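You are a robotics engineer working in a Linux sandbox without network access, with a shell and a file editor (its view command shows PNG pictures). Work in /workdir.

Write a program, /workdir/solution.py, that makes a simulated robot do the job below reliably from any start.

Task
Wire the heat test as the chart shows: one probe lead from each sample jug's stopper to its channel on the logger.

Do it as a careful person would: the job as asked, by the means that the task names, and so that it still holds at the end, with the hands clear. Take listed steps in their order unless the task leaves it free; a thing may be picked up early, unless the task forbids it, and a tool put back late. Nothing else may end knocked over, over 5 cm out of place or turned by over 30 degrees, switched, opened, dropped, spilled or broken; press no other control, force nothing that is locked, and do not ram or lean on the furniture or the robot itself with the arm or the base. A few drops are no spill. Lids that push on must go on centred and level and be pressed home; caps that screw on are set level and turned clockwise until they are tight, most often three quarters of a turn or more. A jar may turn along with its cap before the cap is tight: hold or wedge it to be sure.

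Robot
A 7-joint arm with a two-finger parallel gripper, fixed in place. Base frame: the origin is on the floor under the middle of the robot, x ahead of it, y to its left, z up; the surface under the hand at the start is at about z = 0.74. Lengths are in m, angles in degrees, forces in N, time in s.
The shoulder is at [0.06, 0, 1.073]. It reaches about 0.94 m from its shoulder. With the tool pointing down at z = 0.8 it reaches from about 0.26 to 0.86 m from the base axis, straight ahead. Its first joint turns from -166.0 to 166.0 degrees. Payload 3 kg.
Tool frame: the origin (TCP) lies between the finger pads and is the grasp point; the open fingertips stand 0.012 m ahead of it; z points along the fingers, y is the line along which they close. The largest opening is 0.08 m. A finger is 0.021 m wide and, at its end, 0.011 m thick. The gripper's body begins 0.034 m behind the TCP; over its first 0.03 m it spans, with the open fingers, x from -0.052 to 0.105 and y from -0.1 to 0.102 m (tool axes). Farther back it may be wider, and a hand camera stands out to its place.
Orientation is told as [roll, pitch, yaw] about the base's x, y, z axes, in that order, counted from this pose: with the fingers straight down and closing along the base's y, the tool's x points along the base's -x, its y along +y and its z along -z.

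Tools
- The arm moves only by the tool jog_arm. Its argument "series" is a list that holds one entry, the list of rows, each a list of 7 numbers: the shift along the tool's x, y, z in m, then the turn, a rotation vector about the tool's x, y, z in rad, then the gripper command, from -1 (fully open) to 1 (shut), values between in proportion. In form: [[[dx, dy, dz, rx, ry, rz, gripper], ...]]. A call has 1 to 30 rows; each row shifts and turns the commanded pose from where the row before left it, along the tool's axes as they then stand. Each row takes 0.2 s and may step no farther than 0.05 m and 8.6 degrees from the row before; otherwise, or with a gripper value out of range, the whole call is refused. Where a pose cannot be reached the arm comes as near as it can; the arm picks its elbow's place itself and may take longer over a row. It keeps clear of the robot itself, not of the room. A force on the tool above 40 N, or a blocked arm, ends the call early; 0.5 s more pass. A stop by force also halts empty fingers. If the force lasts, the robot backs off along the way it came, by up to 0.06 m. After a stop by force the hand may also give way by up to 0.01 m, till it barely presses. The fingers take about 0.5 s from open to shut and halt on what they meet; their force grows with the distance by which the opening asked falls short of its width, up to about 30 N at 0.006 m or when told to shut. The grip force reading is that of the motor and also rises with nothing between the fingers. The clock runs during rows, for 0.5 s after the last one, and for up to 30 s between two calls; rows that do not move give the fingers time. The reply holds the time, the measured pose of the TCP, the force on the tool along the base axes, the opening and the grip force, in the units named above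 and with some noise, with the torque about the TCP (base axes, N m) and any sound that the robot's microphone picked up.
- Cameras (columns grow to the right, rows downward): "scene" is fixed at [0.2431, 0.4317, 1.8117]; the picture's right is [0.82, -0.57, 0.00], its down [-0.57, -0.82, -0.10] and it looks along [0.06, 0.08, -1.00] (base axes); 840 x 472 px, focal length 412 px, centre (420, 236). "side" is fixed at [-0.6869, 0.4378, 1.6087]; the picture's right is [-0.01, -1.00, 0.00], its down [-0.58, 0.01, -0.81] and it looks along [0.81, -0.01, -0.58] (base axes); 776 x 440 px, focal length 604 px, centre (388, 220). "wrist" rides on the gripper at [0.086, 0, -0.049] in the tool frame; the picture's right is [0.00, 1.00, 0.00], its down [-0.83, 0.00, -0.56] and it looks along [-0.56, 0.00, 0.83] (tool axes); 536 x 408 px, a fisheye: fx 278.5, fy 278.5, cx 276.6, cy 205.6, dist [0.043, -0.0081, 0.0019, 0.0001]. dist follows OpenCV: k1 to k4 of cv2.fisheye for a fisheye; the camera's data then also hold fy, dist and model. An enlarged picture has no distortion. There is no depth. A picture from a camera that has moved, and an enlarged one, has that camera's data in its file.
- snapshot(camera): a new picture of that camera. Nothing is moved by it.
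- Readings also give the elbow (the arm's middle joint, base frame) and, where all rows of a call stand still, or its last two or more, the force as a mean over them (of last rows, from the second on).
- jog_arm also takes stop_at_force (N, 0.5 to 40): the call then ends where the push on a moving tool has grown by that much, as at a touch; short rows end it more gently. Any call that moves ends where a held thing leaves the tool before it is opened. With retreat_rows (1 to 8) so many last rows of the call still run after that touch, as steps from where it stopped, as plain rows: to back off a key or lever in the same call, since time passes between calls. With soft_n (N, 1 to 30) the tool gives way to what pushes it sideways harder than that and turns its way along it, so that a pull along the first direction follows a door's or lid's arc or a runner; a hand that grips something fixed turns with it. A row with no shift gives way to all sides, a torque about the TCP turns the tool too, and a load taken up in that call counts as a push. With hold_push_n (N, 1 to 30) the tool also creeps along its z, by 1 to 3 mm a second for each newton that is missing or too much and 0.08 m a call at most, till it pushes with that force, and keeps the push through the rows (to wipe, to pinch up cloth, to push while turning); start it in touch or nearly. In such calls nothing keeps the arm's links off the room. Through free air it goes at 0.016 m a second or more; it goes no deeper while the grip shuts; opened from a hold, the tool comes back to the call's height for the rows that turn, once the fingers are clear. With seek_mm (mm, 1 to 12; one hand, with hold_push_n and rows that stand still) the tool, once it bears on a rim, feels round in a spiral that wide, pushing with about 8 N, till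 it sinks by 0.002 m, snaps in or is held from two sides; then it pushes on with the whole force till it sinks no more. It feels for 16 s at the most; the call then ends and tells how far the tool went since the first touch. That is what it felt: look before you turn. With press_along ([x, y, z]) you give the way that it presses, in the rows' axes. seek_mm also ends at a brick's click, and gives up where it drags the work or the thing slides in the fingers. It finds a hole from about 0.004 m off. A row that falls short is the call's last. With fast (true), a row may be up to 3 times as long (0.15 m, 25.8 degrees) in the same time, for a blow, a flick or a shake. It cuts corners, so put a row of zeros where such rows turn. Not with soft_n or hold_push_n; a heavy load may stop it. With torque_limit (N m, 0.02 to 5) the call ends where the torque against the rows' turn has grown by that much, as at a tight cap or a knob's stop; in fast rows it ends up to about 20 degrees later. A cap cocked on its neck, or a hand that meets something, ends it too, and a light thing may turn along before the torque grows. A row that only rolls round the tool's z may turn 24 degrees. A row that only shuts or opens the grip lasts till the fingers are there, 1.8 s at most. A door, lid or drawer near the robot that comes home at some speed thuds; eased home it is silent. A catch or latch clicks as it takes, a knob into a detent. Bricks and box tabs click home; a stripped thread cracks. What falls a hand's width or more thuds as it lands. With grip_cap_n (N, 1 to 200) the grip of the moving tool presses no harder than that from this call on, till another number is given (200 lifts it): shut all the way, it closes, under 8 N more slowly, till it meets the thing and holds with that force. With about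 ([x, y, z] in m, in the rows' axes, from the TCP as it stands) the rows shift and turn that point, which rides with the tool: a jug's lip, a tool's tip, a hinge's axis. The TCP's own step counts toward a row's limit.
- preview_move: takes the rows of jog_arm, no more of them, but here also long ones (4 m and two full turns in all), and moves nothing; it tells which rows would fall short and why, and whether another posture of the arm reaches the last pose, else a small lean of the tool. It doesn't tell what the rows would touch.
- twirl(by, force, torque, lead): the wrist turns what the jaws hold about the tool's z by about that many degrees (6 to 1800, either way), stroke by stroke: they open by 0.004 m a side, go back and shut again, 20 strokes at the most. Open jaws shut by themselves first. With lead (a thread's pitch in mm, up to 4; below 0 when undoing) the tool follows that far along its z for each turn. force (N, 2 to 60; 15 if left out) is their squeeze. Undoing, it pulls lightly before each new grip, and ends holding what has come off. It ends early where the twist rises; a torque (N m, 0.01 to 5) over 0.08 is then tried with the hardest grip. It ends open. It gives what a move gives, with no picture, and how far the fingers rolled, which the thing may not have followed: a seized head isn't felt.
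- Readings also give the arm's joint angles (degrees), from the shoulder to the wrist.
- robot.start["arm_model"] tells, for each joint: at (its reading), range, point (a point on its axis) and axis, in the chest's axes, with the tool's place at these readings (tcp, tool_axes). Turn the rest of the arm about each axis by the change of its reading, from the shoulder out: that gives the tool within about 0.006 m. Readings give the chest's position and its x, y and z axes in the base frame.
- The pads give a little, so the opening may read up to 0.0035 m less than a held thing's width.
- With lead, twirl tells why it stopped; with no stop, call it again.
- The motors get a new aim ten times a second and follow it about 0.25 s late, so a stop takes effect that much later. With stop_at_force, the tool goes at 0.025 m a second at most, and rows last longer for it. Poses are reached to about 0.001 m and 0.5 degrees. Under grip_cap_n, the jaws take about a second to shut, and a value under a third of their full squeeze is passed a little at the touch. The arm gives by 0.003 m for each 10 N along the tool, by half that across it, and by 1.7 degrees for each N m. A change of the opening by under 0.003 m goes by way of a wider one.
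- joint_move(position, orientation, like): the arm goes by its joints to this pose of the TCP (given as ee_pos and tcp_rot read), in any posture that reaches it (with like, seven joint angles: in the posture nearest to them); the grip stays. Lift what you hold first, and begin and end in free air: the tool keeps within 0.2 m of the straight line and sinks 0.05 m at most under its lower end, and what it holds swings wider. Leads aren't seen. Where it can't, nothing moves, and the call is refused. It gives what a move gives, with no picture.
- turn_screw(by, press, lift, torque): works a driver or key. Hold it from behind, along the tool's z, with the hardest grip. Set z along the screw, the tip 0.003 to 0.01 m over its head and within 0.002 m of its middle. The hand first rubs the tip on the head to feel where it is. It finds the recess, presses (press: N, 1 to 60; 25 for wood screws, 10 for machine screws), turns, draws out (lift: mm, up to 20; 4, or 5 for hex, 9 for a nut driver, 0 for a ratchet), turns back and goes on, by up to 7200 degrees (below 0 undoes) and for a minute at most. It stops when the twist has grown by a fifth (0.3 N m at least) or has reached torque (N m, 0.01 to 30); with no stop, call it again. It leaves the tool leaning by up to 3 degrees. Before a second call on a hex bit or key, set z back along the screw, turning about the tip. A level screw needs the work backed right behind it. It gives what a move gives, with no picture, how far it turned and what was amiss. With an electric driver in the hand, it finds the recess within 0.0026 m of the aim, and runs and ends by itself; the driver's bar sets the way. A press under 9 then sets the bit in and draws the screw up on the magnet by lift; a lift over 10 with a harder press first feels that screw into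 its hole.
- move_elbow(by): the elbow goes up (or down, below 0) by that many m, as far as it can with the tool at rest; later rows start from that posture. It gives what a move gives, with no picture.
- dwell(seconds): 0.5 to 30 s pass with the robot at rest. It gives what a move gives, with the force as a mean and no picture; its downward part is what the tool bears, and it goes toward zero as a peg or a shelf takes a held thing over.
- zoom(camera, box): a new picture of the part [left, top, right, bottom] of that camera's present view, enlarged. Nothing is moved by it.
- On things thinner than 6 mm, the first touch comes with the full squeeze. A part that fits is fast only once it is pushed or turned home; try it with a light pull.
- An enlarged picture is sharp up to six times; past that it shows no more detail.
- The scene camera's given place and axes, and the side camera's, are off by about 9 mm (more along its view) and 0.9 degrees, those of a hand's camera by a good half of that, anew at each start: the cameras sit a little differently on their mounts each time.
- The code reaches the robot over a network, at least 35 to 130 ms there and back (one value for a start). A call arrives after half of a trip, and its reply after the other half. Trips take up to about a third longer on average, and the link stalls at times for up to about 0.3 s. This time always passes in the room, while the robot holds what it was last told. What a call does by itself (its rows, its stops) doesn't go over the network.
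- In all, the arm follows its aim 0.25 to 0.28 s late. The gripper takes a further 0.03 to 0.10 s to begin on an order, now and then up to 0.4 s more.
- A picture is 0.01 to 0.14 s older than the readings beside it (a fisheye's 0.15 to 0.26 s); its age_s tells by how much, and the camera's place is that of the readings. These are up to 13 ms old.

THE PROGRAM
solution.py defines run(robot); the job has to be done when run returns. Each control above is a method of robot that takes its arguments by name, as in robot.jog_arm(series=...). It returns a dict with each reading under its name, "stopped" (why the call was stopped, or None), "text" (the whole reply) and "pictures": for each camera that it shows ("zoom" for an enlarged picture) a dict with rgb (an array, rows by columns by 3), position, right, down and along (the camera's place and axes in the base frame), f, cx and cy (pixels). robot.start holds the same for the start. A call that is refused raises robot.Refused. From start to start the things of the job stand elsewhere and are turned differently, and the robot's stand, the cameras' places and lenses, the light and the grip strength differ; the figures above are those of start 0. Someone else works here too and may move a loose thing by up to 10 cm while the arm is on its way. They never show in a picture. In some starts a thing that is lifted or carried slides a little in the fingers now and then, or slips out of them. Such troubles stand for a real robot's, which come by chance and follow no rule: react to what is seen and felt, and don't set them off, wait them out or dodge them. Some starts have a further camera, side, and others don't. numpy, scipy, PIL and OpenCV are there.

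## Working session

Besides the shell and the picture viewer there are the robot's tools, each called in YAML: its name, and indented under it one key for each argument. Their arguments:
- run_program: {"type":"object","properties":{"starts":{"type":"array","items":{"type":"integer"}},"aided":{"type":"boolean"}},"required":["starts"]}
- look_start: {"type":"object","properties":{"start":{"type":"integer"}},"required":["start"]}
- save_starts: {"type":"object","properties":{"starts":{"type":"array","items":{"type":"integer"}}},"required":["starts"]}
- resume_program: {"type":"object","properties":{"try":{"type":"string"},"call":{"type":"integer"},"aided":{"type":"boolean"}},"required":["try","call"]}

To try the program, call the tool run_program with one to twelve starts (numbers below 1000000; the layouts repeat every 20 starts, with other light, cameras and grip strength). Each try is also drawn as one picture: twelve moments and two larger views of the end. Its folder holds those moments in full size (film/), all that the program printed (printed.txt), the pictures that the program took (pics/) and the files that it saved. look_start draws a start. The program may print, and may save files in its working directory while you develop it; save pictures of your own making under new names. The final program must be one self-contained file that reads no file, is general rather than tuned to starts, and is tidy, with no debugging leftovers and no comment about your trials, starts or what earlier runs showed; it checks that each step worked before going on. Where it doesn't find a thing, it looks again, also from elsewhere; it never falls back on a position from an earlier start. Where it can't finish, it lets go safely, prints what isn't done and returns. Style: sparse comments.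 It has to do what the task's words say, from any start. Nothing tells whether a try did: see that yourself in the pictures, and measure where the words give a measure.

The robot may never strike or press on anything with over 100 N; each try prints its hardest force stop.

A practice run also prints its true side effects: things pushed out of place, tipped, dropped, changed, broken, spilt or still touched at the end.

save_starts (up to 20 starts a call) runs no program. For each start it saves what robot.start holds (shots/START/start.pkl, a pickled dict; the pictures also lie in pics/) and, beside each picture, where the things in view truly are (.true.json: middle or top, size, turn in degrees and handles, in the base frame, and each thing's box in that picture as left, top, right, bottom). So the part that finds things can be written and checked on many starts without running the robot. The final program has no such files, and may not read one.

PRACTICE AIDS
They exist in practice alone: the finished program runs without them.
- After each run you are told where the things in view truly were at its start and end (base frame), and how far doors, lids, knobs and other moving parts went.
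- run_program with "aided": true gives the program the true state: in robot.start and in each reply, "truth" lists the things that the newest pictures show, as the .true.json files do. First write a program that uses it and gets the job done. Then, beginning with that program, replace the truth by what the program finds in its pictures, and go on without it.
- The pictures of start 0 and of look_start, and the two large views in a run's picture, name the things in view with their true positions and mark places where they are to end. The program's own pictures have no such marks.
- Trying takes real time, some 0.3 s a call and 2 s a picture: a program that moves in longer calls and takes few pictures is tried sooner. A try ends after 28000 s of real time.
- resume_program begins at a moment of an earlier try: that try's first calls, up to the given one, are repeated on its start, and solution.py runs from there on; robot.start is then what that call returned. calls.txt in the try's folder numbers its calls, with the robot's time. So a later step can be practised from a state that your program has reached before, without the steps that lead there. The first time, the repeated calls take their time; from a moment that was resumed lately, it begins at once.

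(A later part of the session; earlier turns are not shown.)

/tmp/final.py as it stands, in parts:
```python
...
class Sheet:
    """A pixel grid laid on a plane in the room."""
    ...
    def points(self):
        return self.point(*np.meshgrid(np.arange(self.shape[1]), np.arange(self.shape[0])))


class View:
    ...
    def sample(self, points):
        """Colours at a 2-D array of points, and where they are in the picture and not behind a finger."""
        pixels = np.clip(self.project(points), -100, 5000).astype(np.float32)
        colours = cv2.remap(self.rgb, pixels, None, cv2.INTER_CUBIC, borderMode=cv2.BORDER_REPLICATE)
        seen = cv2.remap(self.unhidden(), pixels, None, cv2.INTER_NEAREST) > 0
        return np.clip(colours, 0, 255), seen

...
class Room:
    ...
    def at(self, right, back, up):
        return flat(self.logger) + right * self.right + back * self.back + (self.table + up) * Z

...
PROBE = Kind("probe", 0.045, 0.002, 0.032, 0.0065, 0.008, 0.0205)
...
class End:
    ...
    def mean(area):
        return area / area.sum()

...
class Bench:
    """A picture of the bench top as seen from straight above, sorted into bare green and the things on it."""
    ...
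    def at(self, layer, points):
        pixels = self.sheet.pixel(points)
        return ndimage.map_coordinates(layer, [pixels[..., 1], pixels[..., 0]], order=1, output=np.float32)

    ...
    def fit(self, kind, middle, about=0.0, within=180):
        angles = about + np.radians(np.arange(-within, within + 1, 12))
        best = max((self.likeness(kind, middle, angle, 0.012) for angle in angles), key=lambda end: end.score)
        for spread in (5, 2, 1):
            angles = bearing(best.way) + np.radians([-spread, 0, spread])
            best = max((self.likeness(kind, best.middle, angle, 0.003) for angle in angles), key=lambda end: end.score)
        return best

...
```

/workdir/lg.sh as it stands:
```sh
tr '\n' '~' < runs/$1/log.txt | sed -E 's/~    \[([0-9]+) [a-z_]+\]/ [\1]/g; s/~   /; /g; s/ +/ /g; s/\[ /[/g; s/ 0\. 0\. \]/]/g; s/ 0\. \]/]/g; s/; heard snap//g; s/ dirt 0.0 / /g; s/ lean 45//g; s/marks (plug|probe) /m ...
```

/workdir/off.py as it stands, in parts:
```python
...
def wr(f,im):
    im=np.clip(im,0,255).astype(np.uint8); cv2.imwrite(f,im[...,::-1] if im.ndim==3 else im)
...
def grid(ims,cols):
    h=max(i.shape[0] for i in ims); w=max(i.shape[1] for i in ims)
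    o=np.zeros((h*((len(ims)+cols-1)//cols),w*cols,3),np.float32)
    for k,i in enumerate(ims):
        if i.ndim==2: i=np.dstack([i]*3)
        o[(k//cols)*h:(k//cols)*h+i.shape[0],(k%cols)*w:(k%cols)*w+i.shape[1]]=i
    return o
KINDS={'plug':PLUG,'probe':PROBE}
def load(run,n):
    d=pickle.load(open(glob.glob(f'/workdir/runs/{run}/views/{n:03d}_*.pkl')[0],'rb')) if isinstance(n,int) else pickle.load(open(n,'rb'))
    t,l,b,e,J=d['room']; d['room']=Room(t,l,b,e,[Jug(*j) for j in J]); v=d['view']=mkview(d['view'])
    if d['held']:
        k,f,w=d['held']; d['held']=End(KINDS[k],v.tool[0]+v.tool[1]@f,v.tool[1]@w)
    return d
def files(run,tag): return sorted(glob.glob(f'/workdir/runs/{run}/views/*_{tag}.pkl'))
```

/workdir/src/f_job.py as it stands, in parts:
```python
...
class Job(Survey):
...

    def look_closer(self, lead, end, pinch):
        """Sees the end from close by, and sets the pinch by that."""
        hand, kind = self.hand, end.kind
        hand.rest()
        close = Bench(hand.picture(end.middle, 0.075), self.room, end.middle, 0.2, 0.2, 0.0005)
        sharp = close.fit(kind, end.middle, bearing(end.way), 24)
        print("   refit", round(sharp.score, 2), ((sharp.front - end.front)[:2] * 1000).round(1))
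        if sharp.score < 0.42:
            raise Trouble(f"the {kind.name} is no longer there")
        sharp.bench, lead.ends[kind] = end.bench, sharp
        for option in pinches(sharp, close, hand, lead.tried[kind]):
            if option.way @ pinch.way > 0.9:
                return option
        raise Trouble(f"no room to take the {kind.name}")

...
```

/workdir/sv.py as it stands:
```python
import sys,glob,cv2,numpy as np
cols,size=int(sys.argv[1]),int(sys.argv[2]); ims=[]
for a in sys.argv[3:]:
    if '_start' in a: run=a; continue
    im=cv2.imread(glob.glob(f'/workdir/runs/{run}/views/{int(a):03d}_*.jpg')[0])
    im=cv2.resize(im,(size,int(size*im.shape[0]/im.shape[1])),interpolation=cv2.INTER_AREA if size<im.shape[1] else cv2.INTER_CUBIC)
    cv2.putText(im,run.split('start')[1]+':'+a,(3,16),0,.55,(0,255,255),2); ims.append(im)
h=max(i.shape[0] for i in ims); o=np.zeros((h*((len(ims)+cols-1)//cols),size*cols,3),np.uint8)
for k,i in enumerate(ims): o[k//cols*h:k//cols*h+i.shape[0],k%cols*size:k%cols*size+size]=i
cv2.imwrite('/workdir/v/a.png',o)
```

View /workdir/runs/020_start31/film.png

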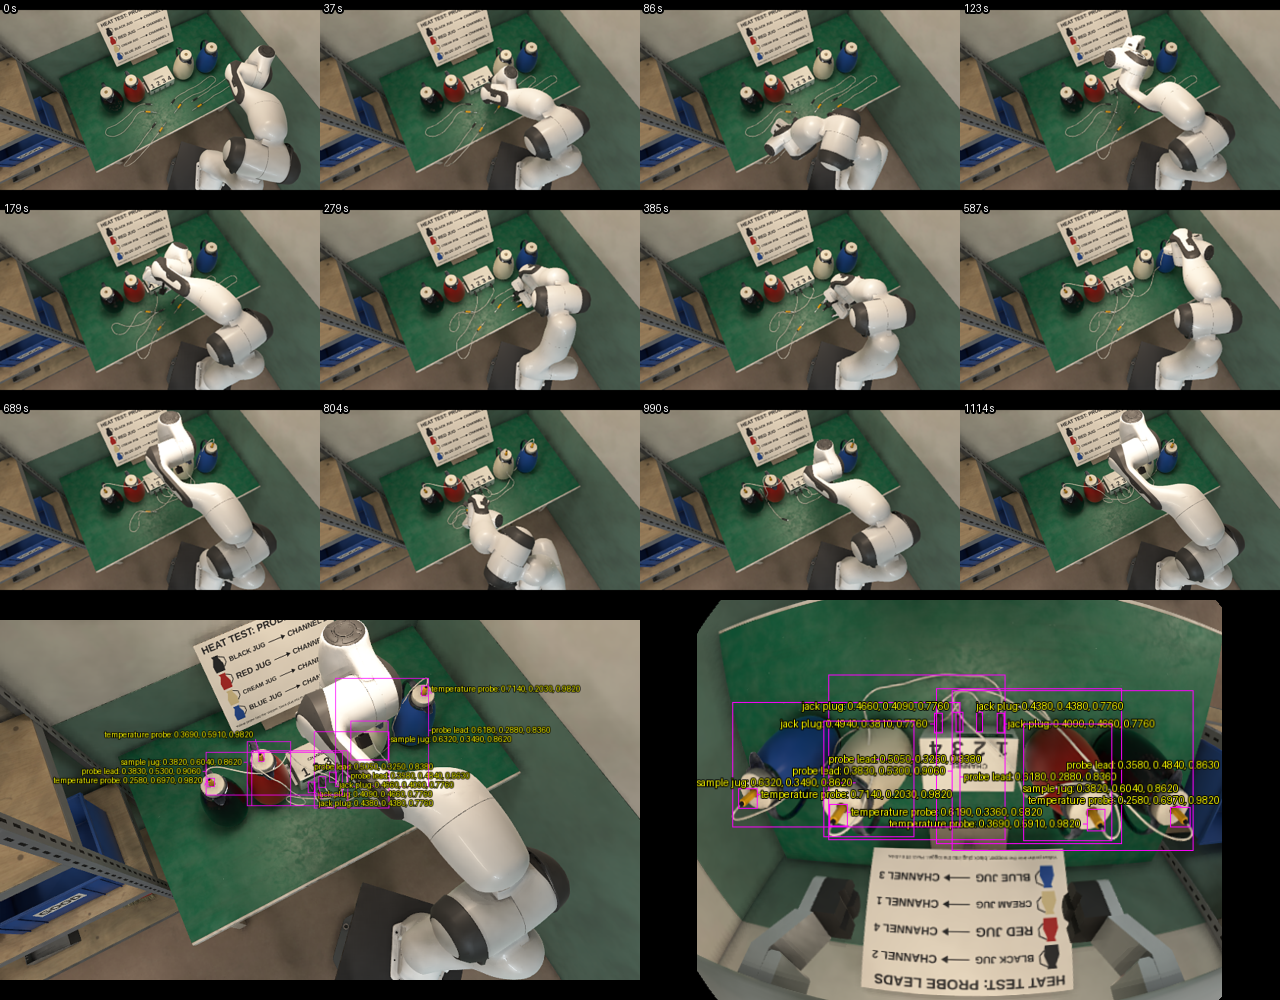

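```bash
cd /workdir; python sv.py 3 530 020_start31 12 57 58 59 60 62
```

```text
(no output)
```

View /workdir/v/a.png

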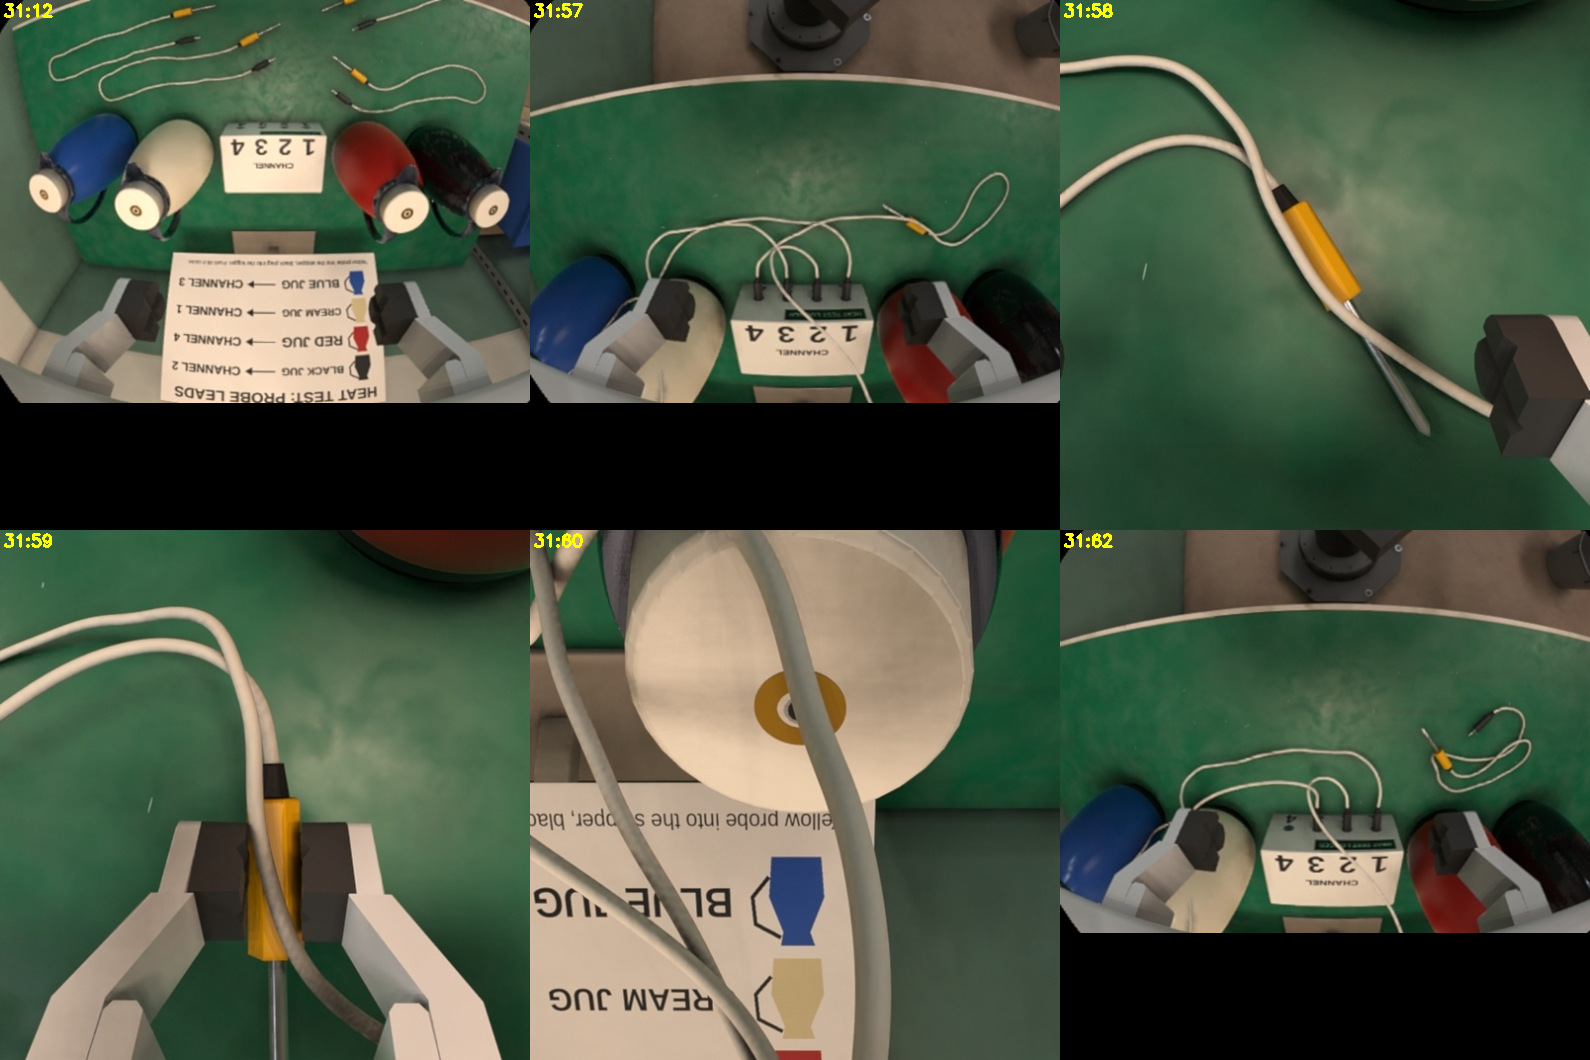

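```bash
cd /workdir; for r in runs/019_* runs/020_*; do echo -n "${r#runs/} "; grep -E "^   down" $r/log.txt | sed -E 's/.*[ []([-0-9.]+) *\]/\1/' | tr '\n' ' '; echo; done; cat > t13.py <<'E'
from off import *
import sys
out=[]
for run in sorted(glob.glob('runs/019_*')+glob.glob('runs/020_*')):
  run=run[5:]
  log=open(f'runs/{run}/log.txt').read().split('\n')
  for f in files(run,'look_closer'):
    n=int(f.split('/')[-1][:3]); d=load(run,f); v,room=d['view'],d['room']
    i=log.index(f'    [{n} look_closer]'); kind=KINDS[[l for l in log[:i] if l.startswith('#')][-1].split()[2]]
    mid=d['args'][0]; b=Bench(v,room,mid,.2,.2,.0005); e=b.fit(kind,mid)
    pts=Sheet(e.middle,e.way,np.cross(Z,e.way),kind.body-.004,2*kind.radius-.004,.0005).points()
    lay=1-b.yellow if kind is PROBE else b.light
    a=b.at(lay*b.seen,pts); c=float((a>.5).mean())
    im=v.sample(Sheet(e.middle+e.way*.01,e.way,-np.cross(Z,e.way),.11,.05,.0004).points())[0]
    out.append((kind.name,c,e.score,run[4:]+':'+str(n),im))
pickle.dump(out,open('/tmp/cov.pkl','wb'))
ims=[]
for k in ('probe','plug'):
  o=sorted([x for x in out if x[0]==k],key=lambda x:-x[1]); print(k,len(o),[round(x[1],2) for x in o[:25]])
  for x in o[:15]:
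    im=np.ascontiguousarray(x[4]); cv2.putText(im,f'{x[3][5:]} {x[1]:.2f} {x[2]:.2f}',(2,12),0,.45,(255,255,0),1); ims.append(im)
wr('v/a.png',grid(ims,5))
E
python t13.py
```

```text
019_start0 0.7 1. 0.9 0.8 0.7 0.8 13.4 1. 0.4 0.8 1. 0.7 
019_start1 1. 1.1 1. 1.1 1. 1.1 0.9 1. 1. 0.5 1. 0. 0. -0.4 0.8 
019_start3 2.7 1.8 1.6 1.6 1.6 1.5 1.4 1.6 1.5 1.6 1.7 
019_start5 0.3 1. 1.3 0.8 1.1 -0.7 2.9 0.9 1.1 2.6 1.2 1. 
019_start7 1. 0.9 0.8 0.9 1.1 0.7 0.9 1.2 1. 
019_start9 1.6 1.5 1.3 1.2 1.1 3.1 1.3 1. 1.2 1.3 1.4 
020_start22 -0.1 1.1 1. 1.3 1.2 0.9 1.1 1.1 1.3 
020_start24 1.2 1.4 1.9 1.3 0.9 0.3 1.3 1.2 1.3 1.3 1.3 1.5 0.6 1.2 
020_start26 1.8 0.6 1.8 1.8 1.7 1.6 1.9 1.8 
020_start28 0. 0.8 0.9 1. 0.3 0.9 0.8 -0.2 1. 1.2 -1. 1.2 
020_start30 1.1 1.2 1. 1.4 1. 1. 1.3 1.2 1.2 0.2 0.7 1.5 
020_start31 1.3 1.6 1.3 0.2 1.9 1.3 1.5 1.2 1.5 0.7 -1.4 1.4 1.2 -0.1 
020_start32 1.1 1. 0.9 1.1 1. 1.1 1. 1. 0.8 4. 0.9 0.9 0. 
020_start33 1.5 1.3 1.3 0.5 1.3 1.4 1.2 1.3 1.2 
probe 77 [0.63, 0.33, 0.33, 0.22, 0.19, 0.16, 0.14, 0.11, 0.09, 0.08, 0.04, 0.01, 0.0, 0.0, 0.0, 0.0, 0.0, 0.0, 0.0, 0.0, 0.0, 0.0, 0.0, 0.0, 0.0]
plug 80 [0.18, 0.0, 0.0, 0.0, 0.0, 0.0, 0.0, 0.0, 0.0, 0.0, 0.0, 0.0, 0.0, 0.0, 0.0, 0.0, 0.0, 0.0, 0.0, 0.0, 0.0, 0.0, 0.0, 0.0, 0.0]
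```

View /workdir/v/a.png

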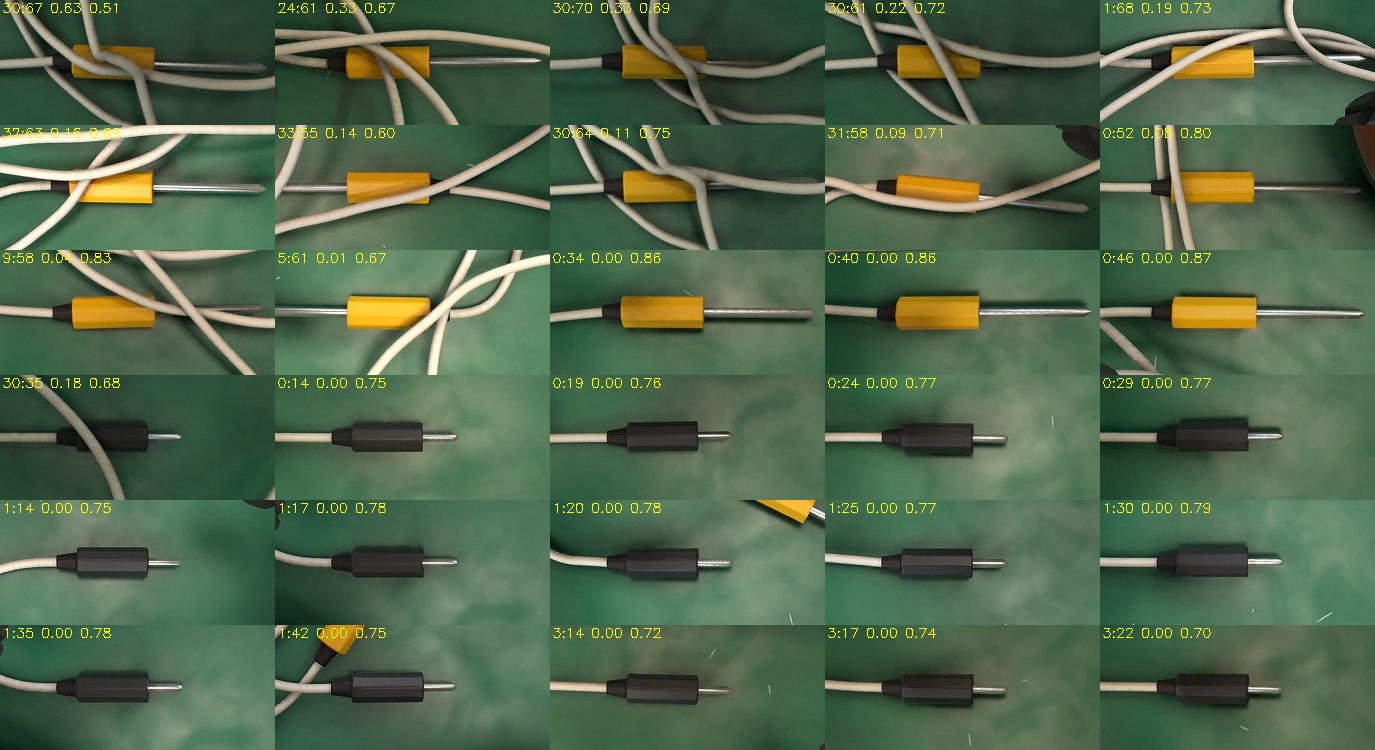

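```bash
cd /workdir; f(){ sh lg.sh $1 | sed -E 's/(refit [0-9.]+) [^;]*; /\1; /; s/(closed [0-9.]+) \[[^]]*\]/\1/; s/; fit [^;]*;/;/; s/; seat .*//' | tail -n $2 | cut -c1-420; echo; }; f 020_start30 10; f 020_start24 9; f 020_start33 2; f 020_start32 2; python sv.py 3 530 020_start30 60 69 72 020_start24 60 020_start33 54 020_start32 62
```

```text
# 428.8 probe 2 [-0.084 -0.209] -88 0.8 cost -0.3 [43]; refit 0.87; skew 0; pinch firm open 0.024; down [-0.8 0.5 1. ]; closed 0.0117 [44]; m[-32.95 0.77] [45] [46]; m[-33.32 0.2 46.44 0.06] [1.65 1.93 0.78]; peck 0 0 F 6.8; push 1 44.0 [-1.1, -7.1, 20.9] [47] [48]; moved probe 1 [-0.104 -0.115] [-0.103 -0.089] 0.73
# 500.3 probe 3 [0.172 -0.237] 77 0.72 cost -0.3 [49]; refit 0.88; skew 0; pinch firm open 0.024; down [-1.1 0.2 1.3]; closed 0.0117 [50]; m[-34.83 -0.63] [51] [52]; m[-35.07 -1.23 43.86 0.75] [1.6 2.18 0.78]; peck 0 0 F 6.6; push 1 44.1 [0.1, 0.1, 2.9] [53] [54]
# 566.2 probe 4 [0.034 -0.123] 99 0.8 cost 0.1 [55]; refit 0.87; skew 25; pinch firm open 0.034; down [-0.7 -0.2 1.2]; closed 0.0118 [56]; m[-35.21 -1.1] [57] [58]; m[-34.42 -0.74 44.18 0.54] [1.67 2.09 0.81]; peck 0 0 F 6.1; push 1 44.3 [0.8, -2.7, 19.2] [59] [60]
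# 647.1 probe 1 [-0.103 -0.089] -49 0.63 cost 3.4 [61]; refit 0.72; skew 12; pinch (-16, 0.0065) raised open 0.027 dirt 0.1; down [0. 0.1 1.2]; closed 0.0038
Not yet: the fingers missed the lead.; recover 0.0038 [-0.107 -0.089 0.028] [62] [63]
# 691.8 probe 1 [-0.102 -0.091] -41 0.73 cost 3.3 [64]; refit 0.75; skew 3; pinch (-23, 0.0065) raised open 0.026 dirt 0.1; down [-0.1 0.7 0.2]; closed 0.0031
Not yet: the fingers missed the lead.; recover 0.0031 [-0.109 -0.094 0.028] [65] [66]
# 729.0 probe 1 [-0.101 -0.09 ] -47 0.57 cost 3.7 [67]; refit 0.51; skew 17; pinch (-9, 0.0065) raised open 0.027 dirt 0.1; down [-0.3 -0.2 0.7]; closed 0.012; laid at [-0.102 -0.15 ] -45 [68] [69]
# 770.0 probe 1 [-0.102 -0.145] -33 0.62 cost 3.0 [70]; refit 0.69; skew 3; pinch firm open 0.024 dirt 1.0; down [-0.1 -0.6 1.5]; closed 0.0131 [71]; m[-35.24 -0.3] [72] [73]; m[-31.07 2.59 44.78 0.51] [1.63 2.52 0.81]; peck 0 0 F 6.7; push 1 45.5 [-5.2, -3.6, 20.3] [74]
All leads are wired as the chart shows.; wall 1333 cpu 78

# 520.7 probe 2 [-0.22 -0.209] -73 0.7 cost -0.3 [43]; refit 0.87; skew 0; pinch firm open 0.024; down [0.9 0.3 1.2]; closed 0.0117 [44]; m[-34.42 -0.67] [45] [46]; m[-33.45 0.04 45.32 -0.7 ] [1.67 2.03 0.79]; peck 0 0 T 0.7; peck -1 0 F 6.0; ease [0.9 2.5]; push 1 44.5 [0.6, 1.7, 18.4] [47] [48]
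# 612.5 probe 3 [0.027 -0.248] 75 0.8 cost -0.3 [49]; refit 0.87; skew 0; pinch firm open 0.024; down [-0.2 0.8 1.3]; closed 0.0116 [50]; m[-34.38 -0.24] [51] [52]; m[-33.58 -0. 44.99 0.48] [1.73 2.19 0.79]; peck 0 0 F 7.2; push 1 44.1 [-1.4, -1.6, 19.6] [53] [54]
# 688.5 probe 1 [-0.127 -0.126] -96 0.71 cost 0.8 [55]; refit 0.86; skew 29; pinch firm open 0.031; down [0.1 1. 1.3]; closed 0.0113 [56]; m[-33.8 -0.14] [57] [58]; m[-33.58 -0.17 45.06 -0.39] [1.55 2.12 0.82]; peck 0 0 F 6.5; push 1 44.4 [0.0, -0.4, 1.9] [59] [60]
# 773.5 probe 4 [0.063 -0.084] -68 0.51 cost 4.6 [61]; refit 0.53; skew 112; pinch (-16, 0.0065) open 0.068 dirt 1.0; down [0.7 -0.1 1.3]; closed 0.0031
Not yet: the fingers missed the lead.; recover 0.0031 [0.065 -0.086 0.018] [62] [63] [64] [65] [66] [67]; moved probe 4 [0.064 -0.087] [0.044 -0.057] 0.67
# 847.8 probe 4 [0.044 -0.057] 44 0.67 cost 5.1; pinch (0, 0.00225) open 0.015; down [-1.1 -0.3 1.5]; closed 0.0028 [68] [69] [70] [71]; moved probe 4 [0.044 -0.057] [0.069 -0.103] 0.65
# 902.9 probe 4 [0.069 -0.103] -139 0.65 cost 3.0 [72]; refit 0.76; skew 180; pinch (-16, 0.0065) raised open 0.024 dirt 0.1; down [-0.5 -1.2 0.6]; closed 0.0113; laid at [0.042 -0.159] -90 [73] [74]
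# 950.0 probe 4 [0.041 -0.155] 97 0.76 cost -0.1 [75]; refit 0.86; skew 15; pinch firm open 0.029; down [-0.7 -1.3 1.2]; closed 0.0112 [76]; m[-32.63 2.48] [77] [78]; m[-35.22 -0.54 45.07 0.11] [1.69 2.25 0.82]; peck 0 0 F 7.9; push 1 43.8 [1.8, -1.1, 13.7] [79]
All leads are wired as the chart shows.; wall 1414 cpu 100

# 541.8 probe 4 [0.162 -0.125] 41 0.46 cost -0.3 [55]; refit 0.6; skew 6; pinch firm open 0.024; down [0.2 0.9 1.2]; closed 0.0114 [56]; m[-35.38 -1.45] [57] [58]; m[-34.17 -0.54 44.5 0.71] [1.68 2.22 0.83]; peck 0 0 F 7.1; push 1 44.0 [-3.6, 0.5, 3.2] [59]
All leads are wired as the chart shows.; wall 985 cpu 50

# 804.2 probe 1 [-0.11 -0.167] -91 0.78 cost -0.3 [66]; refit 0.87; skew 0; pinch firm open 0.024; down [0.5 1.]; closed 0.0115 [67]; m[-33.14 0.79] [68] [69]; m[-32.01 0.77 47.13 2.32] [1.68 2.14 0.81]; peck 0 0 F 8.2; push 1 45.3 [-3.6, -1.6, 2.3] [70]
All leads are wired as the chart shows.; wall 1280 cpu 88
```

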